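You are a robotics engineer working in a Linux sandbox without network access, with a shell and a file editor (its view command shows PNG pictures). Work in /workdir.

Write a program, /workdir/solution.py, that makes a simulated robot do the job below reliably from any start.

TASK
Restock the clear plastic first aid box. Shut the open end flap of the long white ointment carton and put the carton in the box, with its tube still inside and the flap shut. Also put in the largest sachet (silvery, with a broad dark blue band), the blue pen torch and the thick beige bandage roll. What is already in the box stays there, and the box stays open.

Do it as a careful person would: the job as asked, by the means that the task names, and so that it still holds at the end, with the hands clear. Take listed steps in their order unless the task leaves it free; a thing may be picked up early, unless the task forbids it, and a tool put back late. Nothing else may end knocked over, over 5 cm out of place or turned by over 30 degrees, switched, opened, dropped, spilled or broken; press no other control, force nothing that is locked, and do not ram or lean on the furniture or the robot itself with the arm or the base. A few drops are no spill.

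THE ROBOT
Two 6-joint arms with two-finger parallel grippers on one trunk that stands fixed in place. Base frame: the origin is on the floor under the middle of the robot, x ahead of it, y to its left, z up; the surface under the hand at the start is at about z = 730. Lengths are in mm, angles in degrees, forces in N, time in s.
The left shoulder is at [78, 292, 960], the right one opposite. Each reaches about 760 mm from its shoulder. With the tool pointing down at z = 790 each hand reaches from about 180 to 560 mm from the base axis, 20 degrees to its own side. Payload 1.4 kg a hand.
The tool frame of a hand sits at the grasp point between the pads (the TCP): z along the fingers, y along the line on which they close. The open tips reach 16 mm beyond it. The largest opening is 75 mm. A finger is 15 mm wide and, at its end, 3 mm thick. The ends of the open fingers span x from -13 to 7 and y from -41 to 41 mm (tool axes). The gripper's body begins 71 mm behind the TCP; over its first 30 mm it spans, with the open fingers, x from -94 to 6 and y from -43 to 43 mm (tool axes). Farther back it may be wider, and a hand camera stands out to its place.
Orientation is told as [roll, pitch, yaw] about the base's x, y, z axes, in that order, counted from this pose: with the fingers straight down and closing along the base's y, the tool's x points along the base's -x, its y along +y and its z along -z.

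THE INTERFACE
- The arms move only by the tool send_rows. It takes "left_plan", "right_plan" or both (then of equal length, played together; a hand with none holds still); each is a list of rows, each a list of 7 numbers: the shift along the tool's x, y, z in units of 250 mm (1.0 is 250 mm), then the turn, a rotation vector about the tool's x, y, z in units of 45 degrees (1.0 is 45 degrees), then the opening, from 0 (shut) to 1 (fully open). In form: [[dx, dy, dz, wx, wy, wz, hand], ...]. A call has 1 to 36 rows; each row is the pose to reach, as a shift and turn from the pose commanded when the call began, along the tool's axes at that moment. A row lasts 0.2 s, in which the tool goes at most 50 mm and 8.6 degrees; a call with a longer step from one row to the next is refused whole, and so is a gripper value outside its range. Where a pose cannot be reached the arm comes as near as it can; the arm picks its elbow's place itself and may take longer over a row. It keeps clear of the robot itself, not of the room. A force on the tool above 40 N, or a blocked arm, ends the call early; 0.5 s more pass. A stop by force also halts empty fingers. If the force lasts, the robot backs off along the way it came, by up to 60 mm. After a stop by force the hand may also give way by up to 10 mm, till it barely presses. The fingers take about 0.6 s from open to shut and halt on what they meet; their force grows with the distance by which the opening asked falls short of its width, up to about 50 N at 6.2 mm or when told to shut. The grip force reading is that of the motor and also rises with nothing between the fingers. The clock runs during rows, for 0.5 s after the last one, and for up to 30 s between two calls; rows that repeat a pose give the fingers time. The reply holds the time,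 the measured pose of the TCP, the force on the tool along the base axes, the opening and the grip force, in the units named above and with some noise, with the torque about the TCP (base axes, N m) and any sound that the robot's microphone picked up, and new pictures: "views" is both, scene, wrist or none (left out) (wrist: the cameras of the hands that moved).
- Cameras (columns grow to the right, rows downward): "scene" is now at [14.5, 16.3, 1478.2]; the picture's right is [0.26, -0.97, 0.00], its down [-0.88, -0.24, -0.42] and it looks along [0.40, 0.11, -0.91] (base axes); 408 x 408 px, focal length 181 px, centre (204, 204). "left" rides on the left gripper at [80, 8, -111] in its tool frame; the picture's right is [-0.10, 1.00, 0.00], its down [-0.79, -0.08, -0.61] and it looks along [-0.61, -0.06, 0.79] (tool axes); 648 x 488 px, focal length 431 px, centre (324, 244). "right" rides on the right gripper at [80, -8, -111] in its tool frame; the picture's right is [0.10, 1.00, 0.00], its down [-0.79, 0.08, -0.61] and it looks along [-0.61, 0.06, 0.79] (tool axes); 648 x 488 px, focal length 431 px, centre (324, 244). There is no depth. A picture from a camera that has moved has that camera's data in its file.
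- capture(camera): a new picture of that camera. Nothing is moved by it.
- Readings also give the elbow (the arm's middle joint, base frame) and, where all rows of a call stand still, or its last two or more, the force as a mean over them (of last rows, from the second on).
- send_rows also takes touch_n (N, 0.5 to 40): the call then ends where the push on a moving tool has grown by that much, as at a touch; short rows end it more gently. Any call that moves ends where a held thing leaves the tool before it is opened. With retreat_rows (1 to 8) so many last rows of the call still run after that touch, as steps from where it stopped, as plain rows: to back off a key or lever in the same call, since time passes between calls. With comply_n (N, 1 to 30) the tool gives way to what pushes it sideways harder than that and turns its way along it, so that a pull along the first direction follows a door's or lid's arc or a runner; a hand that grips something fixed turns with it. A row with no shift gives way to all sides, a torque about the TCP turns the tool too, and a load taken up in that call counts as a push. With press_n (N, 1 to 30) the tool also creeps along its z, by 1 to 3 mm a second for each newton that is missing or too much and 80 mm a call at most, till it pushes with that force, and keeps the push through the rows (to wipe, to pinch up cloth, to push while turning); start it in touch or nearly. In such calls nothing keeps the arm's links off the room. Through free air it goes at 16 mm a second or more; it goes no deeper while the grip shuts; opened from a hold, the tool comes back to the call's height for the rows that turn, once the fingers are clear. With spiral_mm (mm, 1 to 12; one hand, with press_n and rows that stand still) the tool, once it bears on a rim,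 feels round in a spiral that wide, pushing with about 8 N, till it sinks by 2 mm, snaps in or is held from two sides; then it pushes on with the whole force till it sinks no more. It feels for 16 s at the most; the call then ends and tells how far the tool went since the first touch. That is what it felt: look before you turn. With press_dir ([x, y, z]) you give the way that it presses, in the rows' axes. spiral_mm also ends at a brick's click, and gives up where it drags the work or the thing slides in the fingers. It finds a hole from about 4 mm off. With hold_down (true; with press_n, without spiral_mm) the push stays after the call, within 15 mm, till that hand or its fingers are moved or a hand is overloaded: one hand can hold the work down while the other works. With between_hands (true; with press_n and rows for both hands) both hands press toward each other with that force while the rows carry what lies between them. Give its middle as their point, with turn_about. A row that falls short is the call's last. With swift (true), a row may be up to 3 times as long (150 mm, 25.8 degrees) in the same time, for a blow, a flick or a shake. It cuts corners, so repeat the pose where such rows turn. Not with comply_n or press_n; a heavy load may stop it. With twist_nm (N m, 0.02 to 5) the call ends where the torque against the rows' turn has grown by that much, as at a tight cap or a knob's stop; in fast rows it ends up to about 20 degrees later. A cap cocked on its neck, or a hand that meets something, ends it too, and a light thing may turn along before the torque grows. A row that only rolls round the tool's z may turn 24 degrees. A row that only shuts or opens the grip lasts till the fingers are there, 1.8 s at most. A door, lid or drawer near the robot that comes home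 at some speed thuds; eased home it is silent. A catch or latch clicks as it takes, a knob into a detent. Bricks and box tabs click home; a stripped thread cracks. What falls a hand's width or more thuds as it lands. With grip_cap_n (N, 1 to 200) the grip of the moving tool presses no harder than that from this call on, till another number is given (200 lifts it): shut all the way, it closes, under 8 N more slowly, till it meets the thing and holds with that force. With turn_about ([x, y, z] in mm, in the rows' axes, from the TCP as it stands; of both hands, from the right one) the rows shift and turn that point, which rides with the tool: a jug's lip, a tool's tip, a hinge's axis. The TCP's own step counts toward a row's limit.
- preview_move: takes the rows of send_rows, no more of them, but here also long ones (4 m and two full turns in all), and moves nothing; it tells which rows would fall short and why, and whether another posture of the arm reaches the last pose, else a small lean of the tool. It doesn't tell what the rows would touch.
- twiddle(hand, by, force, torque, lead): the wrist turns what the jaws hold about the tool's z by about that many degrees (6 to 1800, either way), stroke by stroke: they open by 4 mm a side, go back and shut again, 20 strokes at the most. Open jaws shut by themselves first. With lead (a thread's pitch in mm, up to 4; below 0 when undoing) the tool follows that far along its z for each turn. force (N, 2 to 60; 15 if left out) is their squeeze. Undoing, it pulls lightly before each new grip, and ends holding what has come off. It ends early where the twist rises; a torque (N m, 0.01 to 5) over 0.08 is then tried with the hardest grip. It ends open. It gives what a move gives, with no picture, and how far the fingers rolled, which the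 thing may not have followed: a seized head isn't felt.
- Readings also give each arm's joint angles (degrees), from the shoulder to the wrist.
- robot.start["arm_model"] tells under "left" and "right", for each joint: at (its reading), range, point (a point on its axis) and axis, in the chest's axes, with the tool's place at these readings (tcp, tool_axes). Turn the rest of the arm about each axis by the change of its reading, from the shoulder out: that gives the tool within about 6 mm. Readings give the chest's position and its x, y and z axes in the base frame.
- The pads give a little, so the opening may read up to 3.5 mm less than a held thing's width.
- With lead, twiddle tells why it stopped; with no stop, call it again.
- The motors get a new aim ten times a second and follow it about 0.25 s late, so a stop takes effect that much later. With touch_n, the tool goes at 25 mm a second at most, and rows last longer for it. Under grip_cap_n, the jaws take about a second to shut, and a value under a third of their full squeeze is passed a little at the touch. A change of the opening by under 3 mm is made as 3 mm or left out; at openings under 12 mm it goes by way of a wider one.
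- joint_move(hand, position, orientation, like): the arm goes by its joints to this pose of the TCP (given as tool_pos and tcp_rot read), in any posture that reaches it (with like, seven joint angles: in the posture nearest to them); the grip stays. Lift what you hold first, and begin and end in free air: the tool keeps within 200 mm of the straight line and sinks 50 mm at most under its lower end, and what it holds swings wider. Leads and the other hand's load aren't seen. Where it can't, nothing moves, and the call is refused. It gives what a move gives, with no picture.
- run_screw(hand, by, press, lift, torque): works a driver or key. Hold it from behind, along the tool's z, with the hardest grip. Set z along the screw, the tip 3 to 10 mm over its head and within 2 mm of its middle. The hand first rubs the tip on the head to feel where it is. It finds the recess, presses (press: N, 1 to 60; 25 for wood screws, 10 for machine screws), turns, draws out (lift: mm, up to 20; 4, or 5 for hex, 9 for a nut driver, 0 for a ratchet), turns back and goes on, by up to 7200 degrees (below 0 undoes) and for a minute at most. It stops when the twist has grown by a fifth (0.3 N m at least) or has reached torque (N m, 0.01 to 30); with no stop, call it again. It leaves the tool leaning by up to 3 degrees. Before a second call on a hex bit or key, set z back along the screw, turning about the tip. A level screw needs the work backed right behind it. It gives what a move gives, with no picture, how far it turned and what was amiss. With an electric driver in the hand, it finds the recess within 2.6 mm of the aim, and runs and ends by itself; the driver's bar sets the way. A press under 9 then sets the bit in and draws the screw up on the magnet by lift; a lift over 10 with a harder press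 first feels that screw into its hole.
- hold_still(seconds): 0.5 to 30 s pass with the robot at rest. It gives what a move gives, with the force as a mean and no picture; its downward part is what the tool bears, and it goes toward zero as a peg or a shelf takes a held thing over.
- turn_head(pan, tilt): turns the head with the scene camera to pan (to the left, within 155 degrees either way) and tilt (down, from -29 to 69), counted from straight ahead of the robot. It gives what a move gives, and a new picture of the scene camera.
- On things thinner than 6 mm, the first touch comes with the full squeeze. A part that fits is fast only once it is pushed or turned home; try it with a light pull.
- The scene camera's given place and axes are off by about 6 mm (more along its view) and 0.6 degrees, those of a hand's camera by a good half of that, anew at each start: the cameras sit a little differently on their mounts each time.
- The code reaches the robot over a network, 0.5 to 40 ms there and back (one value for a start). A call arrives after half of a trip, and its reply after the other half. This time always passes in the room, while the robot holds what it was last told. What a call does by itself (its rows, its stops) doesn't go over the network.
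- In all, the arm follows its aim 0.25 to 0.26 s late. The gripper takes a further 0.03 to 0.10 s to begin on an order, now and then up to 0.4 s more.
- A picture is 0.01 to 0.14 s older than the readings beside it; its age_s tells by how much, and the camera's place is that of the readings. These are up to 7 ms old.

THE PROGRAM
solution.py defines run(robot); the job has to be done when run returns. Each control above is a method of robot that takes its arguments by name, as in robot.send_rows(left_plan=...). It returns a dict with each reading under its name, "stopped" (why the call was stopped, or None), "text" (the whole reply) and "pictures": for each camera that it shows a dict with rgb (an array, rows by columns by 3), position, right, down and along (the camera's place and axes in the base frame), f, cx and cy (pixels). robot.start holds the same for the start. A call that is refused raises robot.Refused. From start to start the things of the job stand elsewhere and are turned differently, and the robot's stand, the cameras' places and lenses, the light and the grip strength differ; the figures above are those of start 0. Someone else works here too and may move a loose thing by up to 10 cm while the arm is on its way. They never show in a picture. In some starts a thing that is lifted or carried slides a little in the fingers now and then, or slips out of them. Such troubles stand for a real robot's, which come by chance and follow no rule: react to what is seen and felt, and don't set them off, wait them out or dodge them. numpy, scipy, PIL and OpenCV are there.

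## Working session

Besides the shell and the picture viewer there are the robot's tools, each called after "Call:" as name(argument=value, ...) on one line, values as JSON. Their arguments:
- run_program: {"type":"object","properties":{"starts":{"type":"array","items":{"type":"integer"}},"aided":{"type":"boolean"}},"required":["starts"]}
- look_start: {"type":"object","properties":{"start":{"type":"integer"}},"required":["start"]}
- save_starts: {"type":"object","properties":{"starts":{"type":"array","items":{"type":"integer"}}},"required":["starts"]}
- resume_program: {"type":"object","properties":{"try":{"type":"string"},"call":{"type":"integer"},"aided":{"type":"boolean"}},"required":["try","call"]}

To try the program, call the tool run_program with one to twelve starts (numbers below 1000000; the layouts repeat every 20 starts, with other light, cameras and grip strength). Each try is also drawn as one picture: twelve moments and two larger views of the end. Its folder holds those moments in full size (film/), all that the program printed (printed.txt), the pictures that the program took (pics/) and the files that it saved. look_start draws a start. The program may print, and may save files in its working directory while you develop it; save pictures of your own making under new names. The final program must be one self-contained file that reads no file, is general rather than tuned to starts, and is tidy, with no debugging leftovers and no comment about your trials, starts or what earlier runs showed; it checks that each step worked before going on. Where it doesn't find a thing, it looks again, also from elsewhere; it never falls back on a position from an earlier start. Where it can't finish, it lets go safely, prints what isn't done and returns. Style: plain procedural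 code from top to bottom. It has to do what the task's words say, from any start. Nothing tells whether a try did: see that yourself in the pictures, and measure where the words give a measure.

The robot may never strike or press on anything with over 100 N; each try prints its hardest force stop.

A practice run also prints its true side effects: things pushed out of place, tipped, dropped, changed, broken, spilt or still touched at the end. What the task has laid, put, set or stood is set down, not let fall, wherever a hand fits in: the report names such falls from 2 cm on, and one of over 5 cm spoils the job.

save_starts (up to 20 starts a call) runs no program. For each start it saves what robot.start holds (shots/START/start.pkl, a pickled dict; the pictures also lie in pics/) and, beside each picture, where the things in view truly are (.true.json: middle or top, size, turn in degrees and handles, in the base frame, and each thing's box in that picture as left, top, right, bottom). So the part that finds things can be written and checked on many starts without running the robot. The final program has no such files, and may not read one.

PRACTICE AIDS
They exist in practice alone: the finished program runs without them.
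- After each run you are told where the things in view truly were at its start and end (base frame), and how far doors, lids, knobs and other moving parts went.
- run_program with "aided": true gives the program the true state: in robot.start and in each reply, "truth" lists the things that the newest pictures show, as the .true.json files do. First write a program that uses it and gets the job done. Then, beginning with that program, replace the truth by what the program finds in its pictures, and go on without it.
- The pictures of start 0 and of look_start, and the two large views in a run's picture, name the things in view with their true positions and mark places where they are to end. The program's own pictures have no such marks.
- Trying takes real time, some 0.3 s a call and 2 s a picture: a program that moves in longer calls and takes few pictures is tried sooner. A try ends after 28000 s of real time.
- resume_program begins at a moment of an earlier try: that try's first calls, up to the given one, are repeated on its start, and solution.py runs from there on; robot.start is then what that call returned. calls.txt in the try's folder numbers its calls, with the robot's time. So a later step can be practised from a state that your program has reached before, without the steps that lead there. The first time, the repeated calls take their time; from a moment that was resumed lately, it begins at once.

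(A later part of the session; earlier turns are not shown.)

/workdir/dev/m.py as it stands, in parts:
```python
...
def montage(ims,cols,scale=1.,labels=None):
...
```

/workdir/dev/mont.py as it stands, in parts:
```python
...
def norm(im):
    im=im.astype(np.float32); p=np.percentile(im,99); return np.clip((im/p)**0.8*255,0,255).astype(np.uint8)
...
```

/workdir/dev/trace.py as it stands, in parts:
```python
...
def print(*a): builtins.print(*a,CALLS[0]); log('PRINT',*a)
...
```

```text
truly, at the end (base frame, mm): carton flap middle [505.0, -71.0, 767.0], turned to -0.0 degrees (shut 0.0, open 150.0); ointment carton middle [553.0, -36.0, 759.0], turned -144.0 degrees; first aid box middle [561.0, -50.0, 770.0], turned -43.0 degrees; rehydration salts sachet middle [597.0, -59.0, 741.0]; pen torch middle [582.0, -59.0, 759.0], turned -133.0 degrees; crepe bandage middle [533.0, -123.0, 785.0]; Monday lid middle [212.0, -455.0, 754.0], turned to -0.0 degrees (shut 0.0, open 125.0); Tuesday lid middle [231.0, -473.0, 754.0], turned to -0.0 degrees (shut 0.0, open 125.0); Wednesday lid middle [250.0, -491.0, 754.0], turned to -0.0 degrees (shut 0.0, open 125.0); Thursday lid middle [269.0, -508.0, 754.0], turned to -0.0 degrees (shut 0.0, open 125.0); blister pack middle [269.0, -297.0, 732.0], turned -45.0 degrees; Friday lid middle [288.0, -526.0, 754.0], turned to -0.0 degrees (shut 0.0, open 125.0); pill box middle [270.0, -508.0, 741.0], turned -43.0 degrees; Saturday lid middle [307.0, -544.0, 754.0], turned to -0.0 degrees (shut 0.0, open 125.0); Sunday lid middle [326.0, -562.0, 754.0], turned to -0.0 degrees (shut 0.0, open 125.0); capsule dish middle [134.0, -566.0, 740.0], turned -45.0 degrees
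truly, parts that move: carton flap turns from 0 (shut) to 150 (open) degrees: 100 at the start, -0 to 100 on the way, -0 at the end; torch key slides from 0 (shut) to 2 (open) mm: -0 at the start, -0 to -0 on the way, -0 at the end; Monday lid turns from 0 (shut) to 125 (open) degrees: -0 at the start, -0 to -0 on the way, -0 at the end; Tuesday lid turns from 0 (shut) to 125 (open) degrees: -0 at the start, -0 to -0 on the way, -0 at the end; Wednesday lid turns from 0 (shut) to 125 (open) degrees: -0 at the start, -0 to -0 on the way, -0 at the end; Thursday lid turns from 0 (shut) to 125 (open) degrees: -0 at the start, -0 to -0 on the way, -0 at the end; Friday lid turns from 0 (shut) to 125 (open) degrees: -0 at the start, -0 to -0 on the way, -0 at the end; Saturday lid turns from 0 (shut) to 125 (open) degrees: -0 at the start, -0 to -0 on the way, -0 at the end
Looking again, since the torch is no longer where it was
Looking again, since the torch is no longer where it was

start 707: the program ran to its end; ended at 432 s after 259 calls; force stops 0; side effects: none; picture: runs/038_start707/film.png
truly, at the start (base frame, mm): carton flap middle [283.0, 47.0, 758.0], turned to 100.0 degrees (shut 0.0, open 150.0); ointment carton middle [334.0, 96.0, 742.0], turned -136.0 degrees; first aid box middle [492.0, 18.0, 770.0], turned -44.0 degrees; rehydration salts sachet middle [469.0, 187.0, 732.0]; pen torch middle [292.0, -89.0, 738.0], turned -161.0 degrees; crepe bandage middle [409.0, -128.0, 750.0]; torch key middle [270.0, -96.0, 748.0], slid to -0.0 (shut 0.0, open 2.0); surgical tape roll middle [403.0, -6.0, 757.0], turned 45.0 degrees; bottle cap middle [432.0, -15.0, 750.0], turned 46.0 degrees; blister pack middle [198.0, -226.0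, 732.0], turned -45.0 degrees; antiseptic bottle middle [460.0, -42.0, 750.0], turned 46.0 degrees; gauze swab middle [480.0, 18.0, 757.0], its own corners [[437.0, -2.0, 769.0], [500.0, -26.0, 751.0], [525.0, 37.0, 750.0], [463.0, 62.0, 771.0]], 100% lying open; gauze bandage middle [467.0, 52.0, 751.0]; clear plastic bag middle [502.0, 35.0, 761.0]; first aid lid middle [492.0, 18.0, 736.0], turned 136.0 degrees; gauze swab middle [551.0, -146.0, 732.0], its own corners [[503.0, -159.0, 734.0], [564.0, -194.0, 731.0], [598.0, -133.0, 732.0], [537.0, -98.0, 732.0]], 100% lying open
truly, at the end (base frame, mm): ointment carton middle [483.0, 26.0, 760.0], turned 35.0 degrees; first aid box middle [493.0, 17.0, 770.0], turned -44.0 degrees; rehydration salts sachet middle [535.0, 5.0, 745.0]; pen torch middle [470.0, 47.0, 773.0], turned 33.0 degrees; crepe bandage middle [527.0, 9.0, 772.0]; Thursday lid middle [199.0, -438.0, 754.0], turned to -0.0 degrees (shut 0.0, open 125.0); Friday lid middle [218.0, -455.0, 754.0], turned to -0.0 degrees (shut 0.0, open 125.0); Saturday lid middle [237.0, -473.0, 754.0], turned to -0.0 degrees (shut 0.0, open 125.0); Sunday lid middle [256.0, -491.0, 754.0], turned to -0.0 degrees (shut 0.0, open 125.0); pill box middle [200.0, -437.0, 741.0], turned -43.0 degrees; blister pack middle [198.0, -226.0, 732.0], turned -45.0 degrees; steel gallipot middle [181.0, -569.0, 748.0], turned -45.0 degrees; inspection card middle [-56.0, -417.0, 730.0], its own corners [[-124.0, -410.0, 730.0], [-42.0, -484.0, 730.0], [11.0, -424.0, 730.0], [-71.0, -351.0, 730.0]], 100% lying open; medicine cup middle [-3.0, -583.0, 751.0], turned -45.0 degrees; teaspoon middle [99.0, -679.0, 737.0], turned 41.0 degrees; torch key middle [485.0, 68.0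, 774.0], slid to -0.0 (shut 0.0, open 2.0)
truly, parts that move: carton flap turns from 0 (shut) to 150 (open) degrees: 100 at the start, -0 to 100 on the way, -0 at the end; torch key slides from 0 (shut) to 2 (open) mm: -0 at the start, -0 to -0 on the way, -0 at the end; Thursday lid turns from 0 (shut) to 125 (open) degrees: -0 at the start, -0 to -0 on the way, -0 at the end; Friday lid turns from 0 (shut) to 125 (open) degrees: -0 at the start, -0 to -0 on the way, -0 at the end; Saturday lid turns from 0 (shut) to 125 (open) degrees: -0 at the start, -0 to -0 on the way, -0 at the end; Sunday lid turns from 0 (shut) to 125 (open) degrees: -0 at the start, -0 to -0 on the way, -0 at the end; Tuesday lid turns from 0 (shut) to 125 (open) degrees: -0 at the start, -0 to -0 on the way, -0 at the end; Monday lid turns from 0 (shut) to 125 (open) degrees: -0 at the start, -0 to -0 on the way, -0 at the end

start 709: the program ran to its end; ended at 464 s after 279 calls; force stops 0; side effects: none; picture: runs/038_start709/film.png
truly, at the start (base frame, mm): carton flap middle [318.0, 12.0, 758.0], turned to 100.0 degrees (shut 0.0, open 150.0); ointment carton middle [369.0, 61.0, 742.0], turned -136.0 degrees; first aid box middle [528.0, -17.0, 770.0], turned -44.0 degrees; rehydration salts sachet middle [504.0, 152.0, 732.0]; pen torch middle [236.0, -114.0, 738.0], turned -90.0 degrees; crepe bandage middle [445.0, -164.0, 750.0]; surgical tape roll middle [438.0, -41.0, 757.0], turned 45.0 degrees; bottle cap middle [467.0, -50.0, 750.0], turned 46.0 degrees; blister pack middle [233.0, -262.0, 732.0], turned -45.0 degrees; antiseptic bottle middle [495.0, -78.0, 750.0], turned 46.0 degrees; gauze bandage middle [503.0, 16.0, 751.0];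 gauze swab middle [515.0, -17.0, 757.0], its own corners [[472.0, -37.0, 769.0], [535.0, -61.0, 751.0], [560.0, 2.0, 750.0], [498.0, 27.0, 771.0]], 100% lying open; clear plastic bag middle [537.0, -1.0, 761.0]; first aid lid middle [528.0, -17.0, 736.0], turned 136.0 degrees; cotton wool roll middle [583.0, 36.0, 753.0]; gauze swab middle [586.0, -181.0, 732.0], its own corners [[538.0, -194.0, 734.0], [599.0, -229.0, 731.0], [634.0, -168.0, 732.0], [573.0, -134.0, 732.0]], 100% lying open
truly, at the end (base frame, mm): carton flap middle [570.0, 35.0, 756.0], turned to -0.0 degrees (shut 0.0, open 150.0); ointment carton middle [525.0, -4.0, 758.0], turned 41.0 degrees; first aid box middle [529.0, -19.0, 770.0], turned -44.0 degrees; rehydration salts sachet middle [575.0, -18.0, 749.0]; pen torch middle [512.0, 16.0, 771.0], turned -136.0 degrees; crepe bandage middle [556.0, -52.0, 768.0]; Tuesday lid middle [196.0, -437.0, 754.0], turned to -0.0 degrees (shut 0.0, open 125.0); Wednesday lid middle [215.0, -455.0, 754.0], turned to -0.0 degrees (shut 0.0, open 125.0); Thursday lid middle [234.0, -473.0, 754.0], turned to -0.0 degrees (shut 0.0, open 125.0); Friday lid middle [253.0, -491.0, 754.0], turned to -0.0 degrees (shut 0.0, open 125.0); pill box middle [235.0, -472.0, 741.0], turned -43.0 degrees; Saturday lid middle [272.0, -508.0, 754.0], turned to -0.0 degrees (shut 0.0, open 125.0); blister pack middle [233.0, -262.0, 732.0], turned -45.0 degrees; Sunday lid middle [291.0, -526.0, 754.0], turned to -0.0 degrees (shut 0.0, open 125.0); capsule dish middle [99.0, -530.0, 740.0], turned -45.0 degrees; steel gallipot middle [216.0, -604.0, 748.0], turned -45.0 degrees
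truly, parts that move: carton flap turns from 0 (shut) to 150 (open) degrees: 100 at the start, 0 to 100 on the way, -0 at the end; Tuesday lid turns from 0 (shut) to 125 (open) degrees: -0 at the start, -0 to -0 on the way, -0 at the end; Wednesday lid turns from 0 (shut) to 125 (open) degrees: -0 at the start, -0 to -0 on the way, -0 at the end; Thursday lid turns from 0 (shut) to 125 (open) degrees: -0 at the start, -0 to -0 on the way, -0 at the end; Friday lid turns from 0 (shut) to 125 (open) degrees: -0 at the start, -0 to -0 on the way, -0 at the end; Saturday lid turns from 0 (shut) to 125 (open) degrees: -0 at the start, -0 to -0 on the way, -0 at the end; torch key slides from 0 (shut) to 2 (open) mm: -0 at the start, -0 to -0 on the way, -0 at the end; Monday lid turns from 0 (shut) to 125 (open) degrees: -0 at the start, -0 to -0 on the way, -0 at the end
Looking again, since a hand was stopped: stopped in row 12 (right hand): the held thing left the tool; the commanded pose is now the measured one

start 711: the program ran to its end; ended at 437 s after 263 calls; force stops 0; side effects: none; picture: runs/038_start711/film.png
truly, at the start (base frame, mm): carton flap middle [318.0, 12.0, 758.0], turned to 100.0 degrees (shut 0.0, open 150.0); ointment carton middle [369.0, 61.0, 742.0], turned -136.0 degrees; first aid box middle [528.0, -17.0, 770.0], turned -44.0 degrees; rehydration salts sachet middle [504.0, 152.0, 732.0]; pen torch middle [268.0, -148.0, 738.0], turned -109.0 degrees; crepe bandage middle [445.0, -164.0, 750.0]; surgical tape roll middle [438.0, -41.0, 757.0], turned 45.0 degrees; blister pack middle [233.0, -262.0, 732.0], turned -45.0 degrees; bottle cap middle [467.0, -50.0, 750.0], turned 46.0 degrees; antiseptic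 bottle middle [495.0, -78.0, 750.0], turned 46.0 degrees; gauze swab middle [515.0, -17.0, 757.0], its own corners [[472.0, -37.0, 769.0], [535.0, -61.0, 751.0], [560.0, 2.0, 750.0], [498.0, 27.0, 771.0]], 100% lying open; gauze bandage middle [503.0, 16.0, 751.0]; clear plastic bag middle [537.0, -1.0, 761.0]; first aid lid middle [528.0, -17.0, 736.0], turned 136.0 degrees; cotton wool roll middle [583.0, 36.0, 753.0]; gauze swab middle [586.0, -181.0, 732.0], its own corners [[538.0, -194.0, 734.0], [599.0, -229.0, 731.0], [634.0, -168.0, 732.0], [573.0, -134.0, 732.0]], 100% lying open
truly, at the end (base frame, mm): ointment carton middle [522.0, -3.0, 758.0], turned 38.0 degrees; first aid box middle [527.0, -17.0, 770.0], turned -44.0 degrees; rehydration salts sachet middle [580.0, -20.0, 752.0]; pen torch middle [506.0, 21.0, 771.0], turned -134.0 degrees; crepe bandage middle [547.0, -39.0, 768.0]; Tuesday lid middle [196.0, -437.0, 754.0], turned to -0.0 degrees (shut 0.0, open 125.0); Wednesday lid middle [215.0, -455.0, 754.0], turned to -0.0 degrees (shut 0.0, open 125.0); Thursday lid middle [234.0, -473.0, 754.0], turned to -0.0 degrees (shut 0.0, open 125.0); Friday lid middle [253.0, -491.0, 754.0], turned to -0.0 degrees (shut 0.0, open 125.0); pill box middle [235.0, -472.0, 741.0], turned -43.0 degrees; Saturday lid middle [272.0, -508.0, 754.0], turned to -0.0 degrees (shut 0.0, open 125.0); Sunday lid middle [291.0, -526.0, 754.0], turned to -0.0 degrees (shut 0.0, open 125.0); blister pack middle [233.0, -262.0, 732.0], turned -45.0 degrees; capsule dish middle [99.0, -530.0, 740.0], turned -45.0 degrees; steel gallipot middle [216.0, -604.0, 748.0], turned -45.0 degrees; medicine bottle middle [-95.0, -527.0, 798.0], turned 35.0 degrees
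truly, parts that move: carton flap turns from 0 (shut) to 150 (open) degrees: 100 at the start, 0 to 100 on the way, -0 at the end; Tuesday lid turns from 0 (shut) to 125 (open) degrees: -0 at the start, -0 to -0 on the way, -0 at the end; Wednesday lid turns from 0 (shut) to 125 (open) degrees: -0 at the start, -0 to -0 on the way, -0 at the end; Thursday lid turns from 0 (shut) to 125 (open) degrees: -0 at the start, -0 to -0 on the way, -0 at the end; Friday lid turns from 0 (shut) to 125 (open) degrees: -0 at the start, -0 to -0 on the way, -0 at the end; Saturday lid turns from 0 (shut) to 125 (open) degrees: -0 at the start, -0 to -0 on the way, -0 at the end; Sunday lid turns from 0 (shut) to 125 (open) degrees: -0 at the start, -0 to -0 on the way, -0 at the end; torch key slides from 0 (shut) to 2 (open) mm: -0 at the start, -0 to -0 on the way, -0 at the end

start 712: the program ran to its end; ended at 449 s after 276 calls; force stops 0; side effects: none; picture: runs/038_start712/film.png
truly, at the start (base frame, mm): carton flap middle [367.0, 83.0, 758.0], turned to 100.0 degrees (shut 0.0, open 150.0); ointment carton middle [368.0, 154.0, 742.0], turned -91.0 degrees; first aid box middle [536.0, 211.0, 770.0], turned 1.0 degrees; rehydration salts sachet middle [400.0, 314.0, 732.0]; pen torch middle [367.0, -190.0, 738.0], turned -70.0 degrees; crepe bandage middle [580.0, 48.0, 750.0]; gauze bandage middle [494.0, 217.0, 751.0]; surgical tape roll middle [489.0, 130.0, 757.0], turned 90.0 degrees; torch key middle [374.0, -213.0, 748.0], slid to -0.0 (shut 0.0, open 2.0); clear plastic bag middle [530.0, 229.0, 761.0]; gauze swab middle [527.0, 202.0, 757.0], its own corners [[510.0, 157.0, 769.0], [572.0, 185.0, 751.0], [545.0, 247.0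, 750.0], [483.0, 221.0, 771.0]], 100% lying open; bottle cap middle [516.0, 145.0, 750.0], turned 91.0 degrees; cotton wool roll middle [537.0, 288.0, 753.0]; first aid lid middle [536.0, 210.0, 736.0], turned -179.0 degrees; antiseptic bottle middle [555.0, 145.0, 750.0], turned 91.0 degrees; blister pack middle [500.0, -170.0, 732.0], turned 0.0 degrees
truly, at the end (base frame, mm): ointment carton middle [522.0, 217.0, 750.0], turned 79.0 degrees; first aid box middle [536.0, 210.0, 770.0], turned 1.0 degrees; rehydration salts sachet middle [570.0, 233.0, 744.0]; pen torch middle [506.0, 222.0, 771.0], turned -87.0 degrees; crepe bandage middle [568.0, 189.0, 772.0]; rubber stamp middle [350.0, -525.0, 769.0], turned 80.0 degrees; contents list middle [385.0, -345.0, 731.0], its own corners [[338.0, -422.0, 730.0], [443.0, -415.0, 730.0], [432.0, -268.0, 730.0], [328.0, -275.0, 731.0]], 100% lying open; hand gel pump bottle middle [360.0, -615.0, 818.0], turned 100.0 degrees; lid middle [455.0, -590.0, 859.0], turned 80.0 degrees; gauze bandage middle [484.0, 220.0, 752.0]; torch key middle [507.0, 199.0, 781.0], slid to -0.0 (shut 0.0, open 2.0); inspection card middle [455.0, -485.0, 730.0], its own corners [[402.0, -528.0, 730.0], [512.0, -522.0, 730.0], [508.0, -442.0, 730.0], [398.0, -448.0, 730.0]], 100% lying open; medicine bottle middle [455.0, -590.0, 798.0], turned 80.0 degrees; cotton wool roll middle [540.0, 299.0, 753.0]; tweezer arm middle [507.0, -391.0, 735.0], turned to -0.0 degrees (shut 0.0, open 2.0); blister pack middle [495.0, -310.0, 732.0], turned 14.0 degrees
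truly, parts that move: carton flap turns from 0 (shut) to 150 (open) degrees: 100 at the start, 0 to 100 on the way, -0 at the end; torch key slides from 0 (shut) to 2 (open) mm: -0 at the start, -0 to -0 on the way, -0 at the end; tweezer arm turns from 0 (shut) to 2 (open) degrees: -0 at the start, -0 to -0 on the way, -0 at the end; Monday lid turns from 0 (shut) to 125 (open) degrees: -0 at the start, -0 to -0 on the way, -0 at the end; Tuesday lid turns from 0 (shut) to 125 (open) degrees: -0 at the start, -0 to -0 on the way, -0 at the end; Wednesday lid turns from 0 (shut) to 125 (open) degrees: -0 at the start, -0 to -0 on the way, -0 at the end; Thursday lid turns from 0 (shut) to 125 (open) degrees: -0 at the start, -0 to -0 on the way, -0 at the end
Looking again, since the fingers missed the sachet

start 713: the program ran to its end; ended at 424 s after 259 calls; force stops 0; side effects: none; picture: runs/038_start713/film.png
truly, at the start (base frame, mm): carton flap middle [318.0, 12.0, 758.0], turned to 100.0 degrees (shut 0.0, open 150.0); ointment carton middle [369.0, 60.0, 742.0], turned -136.0 degrees; first aid box middle [528.0, -17.0, 770.0], turned -44.0 degrees; rehydration salts sachet middle [505.0, 152.0, 732.0]; pen torch middle [209.0, -66.0, 738.0], turned 83.0 degrees; crepe bandage middle [445.0, -164.0, 750.0]; surgical tape roll middle [438.0, -41.0, 757.0], turned 45.0 degrees; bottle cap middle [467.0, -50.0, 750.0], turned 46.0 degrees; blister pack middle [233.0, -262.0, 732.0], turned -45.0 degrees; antiseptic bottle middle [495.0, -78.0, 750.0], turned 46.0 degrees; gauze bandage middle [503.0, 16.0, 751.0]; gauze swab middle [515.0, -17.0, 757.0], its own corners [[472.0, -38.0, 769.0], [535.0, -61.0, 751.0],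 [560.0, 2.0, 750.0], [498.0, 27.0, 771.0]], 100% lying open; clear plastic bag middle [537.0, -1.0, 761.0]; first aid lid middle [528.0, -18.0, 736.0], turned 136.0 degrees; cotton wool roll middle [583.0, 36.0, 753.0]; gauze swab middle [586.0, -182.0, 732.0], its own corners [[538.0, -195.0, 734.0], [599.0, -229.0, 731.0], [634.0, -168.0, 732.0], [573.0, -134.0, 732.0]], 100% lying open
truly, at the end (base frame, mm): carton flap middle [478.0, -38.0, 755.0], turned to -0.0 degrees (shut 0.0, open 150.0); ointment carton middle [526.0, -3.0, 755.0], turned -144.0 degrees; first aid box middle [528.0, -17.0, 770.0], turned -44.0 degrees; rehydration salts sachet middle [559.0, -26.0, 740.0]; pen torch middle [511.0, 16.0, 771.0], turned 38.0 degrees; crepe bandage middle [567.0, -41.0, 760.0]; Tuesday lid middle [196.0, -438.0, 754.0], turned to -0.0 degrees (shut 0.0, open 125.0); Wednesday lid middle [215.0, -455.0, 754.0], turned to -0.0 degrees (shut 0.0, open 125.0); Thursday lid middle [234.0, -473.0, 754.0], turned to -0.0 degrees (shut 0.0, open 125.0); Friday lid middle [253.0, -491.0, 754.0], turned to -0.0 degrees (shut 0.0, open 125.0); pill box middle [235.0, -472.0, 741.0], turned -43.0 degrees; Saturday lid middle [272.0, -508.0, 754.0], turned to -0.0 degrees (shut 0.0, open 125.0); Sunday lid middle [291.0, -526.0, 754.0], turned to -0.0 degrees (shut 0.0, open 125.0); blister pack middle [233.0, -262.0, 732.0], turned -45.0 degrees; capsule dish middle [99.0, -530.0, 740.0], turned -45.0 degrees; steel gallipot middle [216.0, -605.0, 748.0], turned -45.0 degrees
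truly, parts that move: carton flap turns from 0 (shut) to 150 (open) degrees: 100 at the start, 0 to 100 on the way, -0 at the end; hand gel pump bottle pump slides from 0 (shut) to 13 (open) mm: -0 at the start, -0 to -0 on the way, -0 at the end; torch key slides from 0 (shut) to 2 (open) mm: -0 at the start, -0 to -0 on the way, -0 at the end; Wednesday lid turns from 0 (shut) to 125 (open) degrees: -0 at the start, -0 to -0 on the way, -0 at the end; Thursday lid turns from 0 (shut) to 125 (open) degrees: -0 at the start, -0 to -0 on the way, -0 at the end; Monday lid turns from 0 (shut) to 125 (open) degrees: -0 at the start, -0 to -0 on the way, -0 at the end; Tuesday lid turns from 0 (shut) to 125 (open) degrees: -0 at the start, -0 to -0 on the way, -0 at the end; Friday lid turns from 0 (shut) to 125 (open) degrees: -0 at the start, -0 to -0 on the way, -0 at the end

start 714: the program ran to its end; ended at 452 s after 277 calls; force stops 0; side effects: none; picture: runs/038_start714/film.png
truly, at the start (base frame, mm): carton flap middle [283.0, 47.0, 758.0], turned to 100.0 degrees (shut 0.0, open 150.0); ointment carton middle [334.0, 96.0, 742.0], turned -136.0 degrees; first aid box middle [492.0, 18.0, 770.0], turned -44.0 degrees; rehydration salts sachet middle [469.0, 187.0, 732.0]; pen torch middle [324.0, -104.0, 738.0], turned 58.0 degrees; crepe bandage middle [409.0, -129.0, 750.0]; torch key middle [336.0, -84.0, 748.0], slid to -0.0 (shut 0.0, open 2.0); surgical tape roll middle [402.0, -6.0, 757.0], turned 45.0 degrees; blister pack middle [198.0, -226.0, 732.0], turned -45.0 degrees; bottle cap middle [432.0, -15.0, 750.0], turned 46.0 degrees; antiseptic bottle middle [460.0, -43.0, 750.0], turned 46.0 degrees; gauze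 bandage middle [467.0, 51.0, 751.0]; gauze swab middle [480.0, 18.0, 757.0], its own corners [[437.0, -2.0, 769.0], [500.0, -26.0, 751.0], [525.0, 37.0, 750.0], [463.0, 62.0, 771.0]], 100% lying open; clear plastic bag middle [502.0, 35.0, 761.0]; first aid lid middle [492.0, 18.0, 736.0], turned 136.0 degrees; cotton wool roll middle [547.0, 71.0, 753.0]
truly, at the end (base frame, mm): ointment carton middle [484.0, 33.0, 751.0], turned 33.0 degrees; first aid box middle [487.0, 22.0, 770.0], turned -43.0 degrees; rehydration salts sachet middle [522.0, 5.0, 750.0]; pen torch middle [474.0, 51.0, 771.0], turned 44.0 degrees; crepe bandage middle [518.0, 5.0, 776.0]; Thursday lid middle [199.0, -438.0, 754.0], turned to -0.0 degrees (shut 0.0, open 125.0); Friday lid middle [218.0, -455.0, 754.0], turned to -0.0 degrees (shut 0.0, open 125.0); Saturday lid middle [237.0, -473.0, 754.0], turned to -0.0 degrees (shut 0.0, open 125.0); pill box middle [199.0, -437.0, 741.0], turned -43.0 degrees; Sunday lid middle [256.0, -491.0, 754.0], turned to -0.0 degrees (shut 0.0, open 125.0); blister pack middle [198.0, -226.0, 732.0], turned -45.0 degrees; steel gallipot middle [180.0, -569.0, 748.0], turned -45.0 degrees; medicine cup middle [-4.0, -583.0, 751.0], turned -45.0 degrees; teaspoon middle [99.0, -679.0, 737.0], turned 41.0 degrees; gauze bandage middle [458.0, 63.0, 751.0]; torch key middle [491.0, 68.0, 780.0], slid to -0.0 (shut 0.0, open 2.0)
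truly, parts that move: carton flap turns from 0 (shut) to 150 (open) degrees: 100 at the start, -0 to 100 on the way, -0 at the end; torch key slides from 0 (shut) to 2 (open) mm: -0 at the start, -0 to -0 on the way, -0 at the end; Thursday lid turns from 0 (shut) to 125 (open) degrees: -0 at the start, -0 to -0 on the way, -0 at the end; Friday lid turns from 0 (shut) to 125 (open) degrees: -0 at the start, -0 to -0 on the way, -0 at the end; Saturday lid turns from 0 (shut) to 125 (open) degrees: -0 at the start, -0 to -0 on the way, -0 at the end; Sunday lid turns from 0 (shut) to 125 (open) degrees: -0 at the start, -0 to -0 on the way, -0 at the end; Wednesday lid turns from 0 (shut) to 125 (open) degrees: -0 at the start, -0 to -0 on the way, -0 at the end; Tuesday lid turns from 0 (shut) to 125 (open) degrees: -0 at the start, -0 to -0 on the way, -0 at the end
Looking again, since a hand was stopped: stopped in row 8 (left hand): the held thing left the tool; the commanded pose is now the measured one

start 716: the program ran to its end; ended at 446 s after 263 calls; force stops 0; side effects: none; picture: runs/038_start716/film.png
truly, at the start (base frame, mm): carton flap middle [267.0, 183.0, 758.0], turned to 100.0 degrees (shut 0.0, open 150.0); ointment carton middle [268.0, 254.0, 742.0], turned -91.0 degrees; first aid box middle [436.0, 311.0, 770.0], turned 1.0 degrees; rehydration salts sachet middle [300.0, 414.0, 732.0]; pen torch middle [293.0, -53.0, 738.0], turned 175.0 degrees; crepe bandage middle [480.0, 148.0, 750.0]; tweezer arm middle [407.0, -291.0, 735.0], turned to -0.0 degrees (shut 0.0, open 2.0); tweezers middle [400.0, -290.0, 732.0], turned 84.0 degrees; Monday lid middle [472.0, -222.0, 754.0], turned to -0.0 degrees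 (shut 0.0, open 125.0); vitamin capsule middle [487.0, -343.0, 740.0], turned -14.0 degrees; blister pack middle [395.0, -210.0, 732.0], turned 14.0 degrees; inspection card middle [355.0, -385.0, 730.0], its own corners [[302.0, -428.0, 730.0], [412.0, -422.0, 730.0], [408.0, -342.0, 730.0], [298.0, -348.0, 730.0]], 100% lying open; vitamin capsule middle [484.0, -368.0, 740.0], turned 5.0 degrees; capsule dish middle [495.0, -355.0, 740.0], turned 0.0 degrees; Tuesday lid middle [498.0, -221.0, 754.0], turned to -0.0 degrees (shut 0.0, open 125.0); vitamin capsule middle [508.0, -359.0, 740.0], turned 62.0 degrees
truly, at the end (base frame, mm): ointment carton middle [421.0, 319.0, 759.0], turned 83.0 degrees; first aid box middle [436.0, 311.0, 770.0], turned 1.0 degrees; rehydration salts sachet middle [472.0, 332.0, 744.0]; pen torch middle [396.0, 325.0, 772.0], turned 81.0 degrees; crepe bandage middle [461.0, 317.0, 768.0]; hand gel pump bottle pump middle [262.0, -525.0, 928.0], slid to -0.0 (shut 0.0, open 13.0); lid middle [355.0, -490.0, 859.0], turned 80.0 degrees; hand gel pump bottle middle [260.0, -515.0, 818.0], turned 100.0 degrees; rubber stamp middle [250.0, -425.0, 769.0], turned 80.0 degrees; medicine bottle middle [355.0, -490.0, 798.0], turned 80.0 degrees; surgical tape roll middle [389.0, 231.0, 757.0], turned 90.0 degrees; inspection card middle [355.0, -385.0, 730.0], its own corners [[302.0, -428.0, 730.0], [412.0, -422.0, 730.0], [408.0, -342.0, 730.0], [298.0, -348.0, 730.0]], 100% lying open; water bottle middle [260.0, -620.0, 836.0], turned 100.0 degrees; contents list middle [285.0, -245.0, 731.0], its own corners [[238.0, -322.0, 730.0], [343.0, -315.0, 730.0], [332.0, -168.0, 730.0], [228.0, -175.0, 731.0]], 100% lying open; bottle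 cap middle [417.0, 243.0, 750.0], turned 91.0 degrees; cotton wool roll middle [437.0, 399.0, 753.0]
truly, parts that move: carton flap turns from 0 (shut) to 150 (open) degrees: 100 at the start, -0 to 100 on the way, -0 at the end; tweezer arm turns from 0 (shut) to 2 (open) degrees: -0 at the start, -0 to -0 on the way, -0 at the end; Monday lid turns from 0 (shut) to 125 (open) degrees: -0 at the start, -0 to -0 on the way, -0 at the end; Tuesday lid turns from 0 (shut) to 125 (open) degrees: -0 at the start, -0 to -0 on the way, -0 at the end; torch key slides from 0 (shut) to 2 (open) mm: -0 at the start, -0 to -0 on the way, -0 at the end; Wednesday lid turns from 0 (shut) to 125 (open) degrees: -0 at the start, -0 to -0 on the way, -0 at the end; Thursday lid turns from 0 (shut) to 125 (open) degrees: -0 at the start, -0 to -0 on the way, -0 at the end; Friday lid turns from 0 (shut) to 125 (open) degrees: -0 at the start, -0 to -0 on the way, -0 at the end
Looking again, since the torch is no longer where it was

start 718: the program ran to its end; ended at 432 s after 257 calls; force stops 0; side effects: none; picture: runs/038_start718/film.png
truly, at the start (base frame, mm): carton flap middle [367.0, 83.0, 758.0], turned to 100.0 degrees (shut 0.0, open 150.0); ointment carton middle [368.0, 154.0, 742.0], turned -91.0 degrees; first aid box middle [536.0, 211.0, 770.0], turned 1.0 degrees; rehydration salts sachet middle [400.0, 314.0, 732.0]; pen torch middle [321.0, -148.0, 738.0], turned -77.0 degrees; crepe bandage middle [580.0, 48.0, 750.0]; torch key middle [327.0, -171.0, 748.0], slid to -0.0 (shut 0.0, open 2.0); gauze bandage middle [494.0, 217.0, 751.0]; surgical tape roll middle [489.0, 130.0, 757.0], turned 90.0 degrees; clear plastic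 bag middle [530.0, 229.0, 761.0]; gauze swab middle [527.0, 202.0, 757.0], its own corners [[510.0, 157.0, 769.0], [572.0, 185.0, 751.0], [545.0, 247.0, 750.0], [483.0, 221.0, 771.0]], 100% lying open; bottle cap middle [516.0, 145.0, 750.0], turned 91.0 degrees; cotton wool roll middle [537.0, 288.0, 753.0]; first aid lid middle [536.0, 210.0, 736.0], turned -179.0 degrees; antiseptic bottle middle [555.0, 145.0, 750.0], turned 91.0 degrees; blister pack middle [500.0, -170.0, 732.0], turned 0.0 degrees
truly, at the end (base frame, mm): ointment carton middle [520.0, 214.0, 759.0], turned 81.0 degrees; first aid box middle [537.0, 211.0, 770.0], turned 1.0 degrees; rehydration salts sachet middle [571.0, 228.0, 746.0]; pen torch middle [496.0, 223.0, 773.0], turned 82.0 degrees; crepe bandage middle [565.0, 204.0, 764.0]; rubber stamp middle [350.0, -525.0, 769.0], turned 80.0 degrees; contents list middle [385.0, -345.0, 731.0], its own corners [[338.0, -422.0, 730.0], [443.0, -415.0, 730.0], [432.0, -268.0, 730.0], [328.0, -275.0, 731.0]], 100% lying open; lid middle [455.0, -590.0, 859.0], turned 80.0 degrees; hand gel pump bottle middle [360.0, -615.0, 818.0], turned 100.0 degrees; gauze bandage middle [486.0, 217.0, 751.0]; inspection card middle [455.0, -485.0, 730.0], its own corners [[402.0, -528.0, 730.0], [512.0, -522.0, 730.0], [508.0, -442.0, 730.0], [398.0, -448.0, 730.0]], 100% lying open; medicine bottle middle [455.0, -590.0, 798.0], turned 80.0 degrees; cotton wool roll middle [539.0, 299.0, 753.0]; blister pack middle [495.0, -310.0, 732.0], turned 14.0 degrees; tweezer arm middle [507.0, -391.0, 735.0], turned to -0.0 degrees (shut 0.0, open 2.0); clear plastic bag middle [526.0, 226.0, 749.0]
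truly, parts that move: carton flap turns from 0 (shut) to 150 (open) degrees: 100 at the start, -0 to 100 on the way, -0 at the end; torch key slides from 0 (shut) to 2 (open) mm: -0 at the start, -0 to -0 on the way, -0 at the end; Monday lid turns from 0 (shut) to 125 (open) degrees: -0 at the start, -0 to -0 on the way, -0 at the end; Tuesday lid turns from 0 (shut) to 125 (open) degrees: -0 at the start, -0 to -0 on the way, -0 at the end; tweezer arm turns from 0 (shut) to 2 (open) degrees: -0 at the start, -0 to -0 on the way, -0 at the end; Wednesday lid turns from 0 (shut) to 125 (open) degrees: -0 at the start, -0 to -0 on the way, -0 at the end; Thursday lid turns from 0 (shut) to 125 (open) degrees: -0 at the start, -0 to -0 on the way, -0 at the end
```

```bash
cd /workdir && md5sum solution.py runs/038_start700/solution.py dev/final_candidate.py; cat runs/038_start*/printed.txt | cut -c1-110 | sort | uniq -c; python3 - <<'E'
import numpy as np,glob,cv2,sys,os
sys.path.insert(0,'dev'); from m import norm,montage
D={700:((493,17,-44),(488,32,758),(536,6,745),(473,49,776),(518,3,767)),
701:((433,311,1),(425,320,755),(469,331,744),(398,322,769),(462,321,771)),
702:((386,361,1),(375,367,759),(423,386,747),(353,370,766),(416,358,770)),
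703:((561,-50,-43),(553,-36,759),(597,-59,741),(582,-59,759),(533,-123,785)),
707:((493,17,-44),(483,26,760),(535,5,745),(470,47,773),(527,9,772)),
709:((529,-19,-44),(525,-4,758),(575,-18,749),(512,16,771),(556,-52,768)),
711:((527,-17,-44),(522,-3,758),(580,-20,752),(506,21,771),(547,-39,768)),
712:((536,210,1),(522,217,750),(570,233,744),(506,222,771),(568,189,772)),
713:((528,-17,-44),(526,-3,755),(559,-26,740),(511,16,771),(567,-41,760)),
714:((487,22,-43),(484,33,751),(522,5,750),(474,51,771),(518,5,776)),
716:((436,311,1),(421,319,759),(472,332,744),(396,325,772),(461,317,768)),
718:((537,211,1),(520,214,759),(571,228,746),(496,223,773),(565,204,764))}
for s,(b,*T) in D.items():
    a=np.radians(b[2]); R=np.array([[np.cos(a),-np.sin(a)],[np.sin(a),np.cos(a)]]); L=(np.array(T)[:,:2]-b[:2])@R
    print(s,'max |x|,|y| in box',np.abs(L).max(0).round(),'(walls 73,112) max z',max(t[2] for t in T),'(rim 807)')
print(sorted(os.listdir('runs/038_start700/film')) if os.path.isdir('runs/038_start700/film') else 'no film dir')
print(cv2.imread('runs/038_start700/film.png').shape)
E
```

```text
3ff28304dfc4f6b05ddd5dbe769b7b35  solution.py
3ff28304dfc4f6b05ddd5dbe769b7b35  runs/038_start700/solution.py
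3ff28304dfc4f6b05ddd5dbe769b7b35  dev/final_candidate.py
      1 Looking again, since a hand was stopped: stopped in row 12 (right hand): the held thing left the tool; the com
      1 Looking again, since a hand was stopped: stopped in row 8 (left hand): the held thing left the tool; the comma
      1 Looking again, since the fingers missed the sachet
      4 Looking again, since the torch is no longer where it was
700 max |x|,|y| in box [39. 22.] (walls 73,112) max z 776 (rim 807)
701 max |x|,|y| in box [36. 19.] (walls 73,112) max z 771 (rim 807)
702 max |x|,|y| in box [37. 24.] (walls 73,112) max z 770 (rim 807)
703 max |x|,|y| in box [32. 72.] (walls 73,112) max z 785 (rim 807)
707 max |x|,|y| in box [39. 21.] (walls 73,112) max z 773 (rim 807)
709 max |x|,|y| in box [42. 33.] (walls 73,112) max z 771 (rim 807)
711 max |x|,|y| in box [42. 35.] (walls 73,112) max z 771 (rim 807)
712 max |x|,|y| in box [34. 22.] (walls 73,112) max z 772 (rim 807)
713 max |x|,|y| in box [45. 15.] (walls 73,112) max z 771 (rim 807)
714 max |x|,|y| in box [37. 12.] (walls 73,112) max z 776 (rim 807)
716 max |x|,|y| in box [40. 20.] (walls 73,112) max z 772 (rim 807)
718 max |x|,|y| in box [41. 16.] (walls 73,112) max z 773 (rim 807)
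['00_0s.png', '01_17s.png', '02_61s.png', '03_84s.png', '04_135s.png', '05_161s.png', '06_197s.png', '07_236s.png', '08_278s.png', '09_331s.png', '10_389s.png', '11_434s.png']
(1000, 1280, 3)
```

View /workdir/runs/038_start714/film.png

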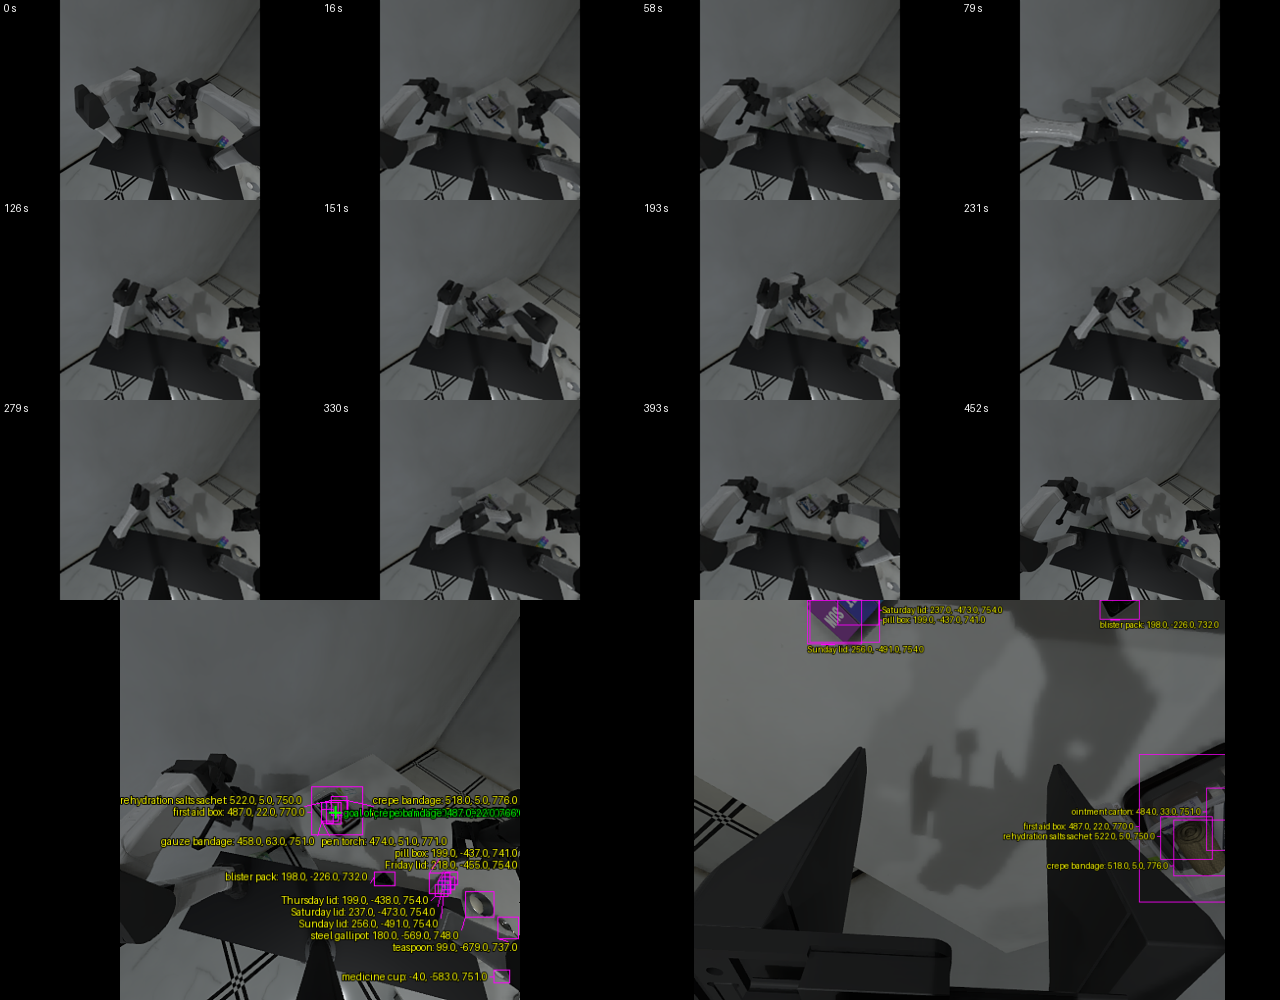

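```bash
cd /workdir && python3 - <<'E'
import glob,cv2,sys,os
sys.path.insert(0,'dev'); from m import norm,montage
ims=[];lab=[]
for r in sorted(glob.glob('runs/038_start*')):
    fs=sorted(glob.glob(r+'/pics/*.png'),key=lambda f:int(os.path.basename(f).split('_')[0]))
    ims.append(norm(cv2.imread(fs[-2])[:380,40:620])); lab.append(r[-3:])
cv2.imwrite('/tmp/ends038.png',montage(ims,3,0.72,lab))
E
```

```text
(no output)
```

View /tmp/ends038.png

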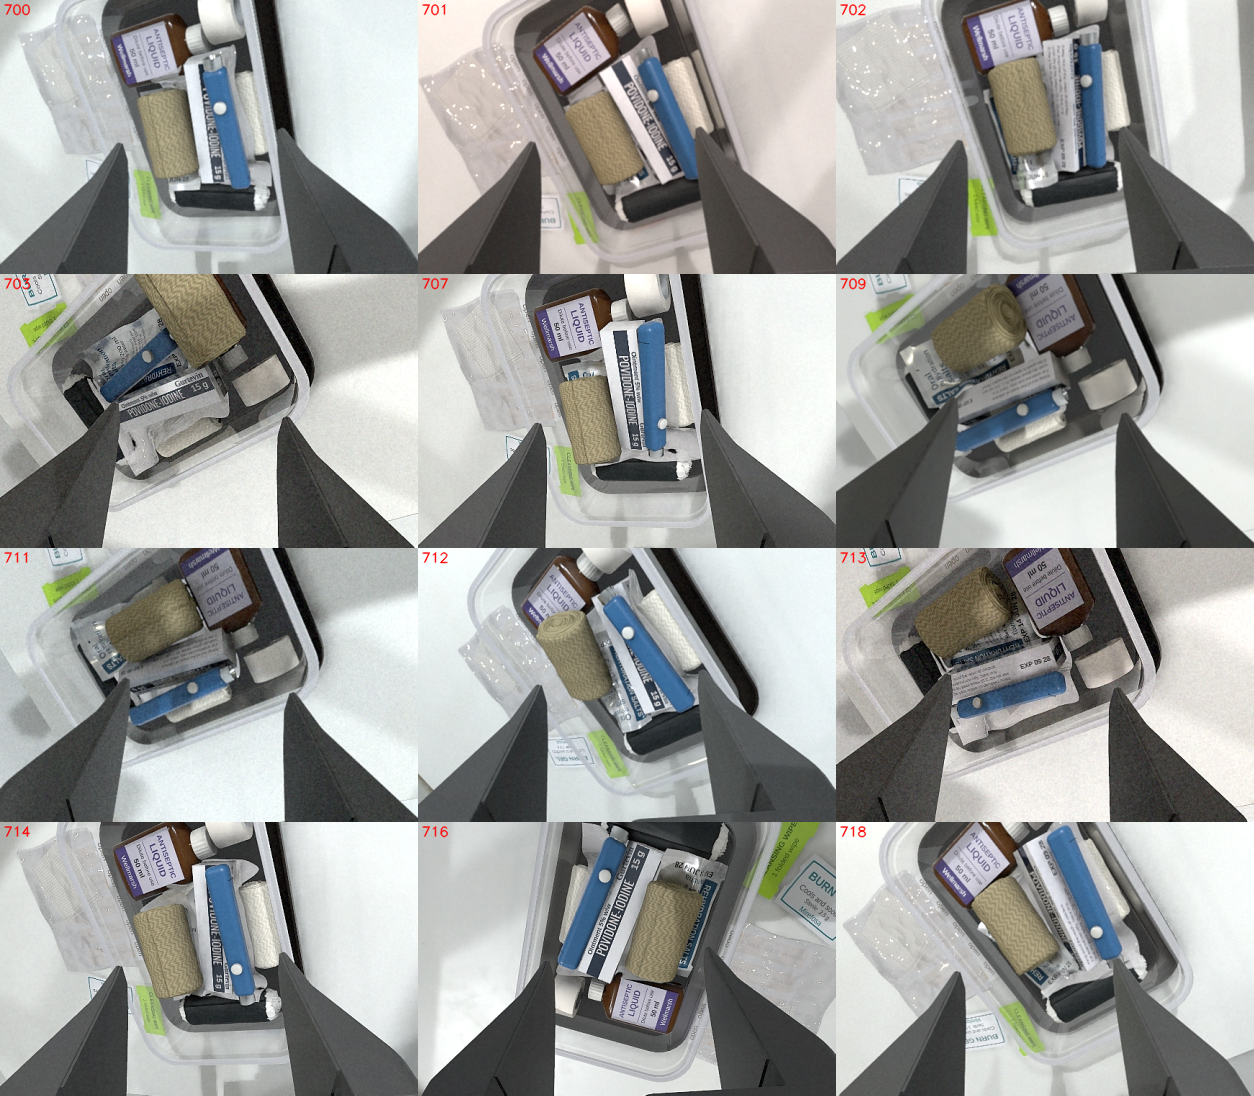

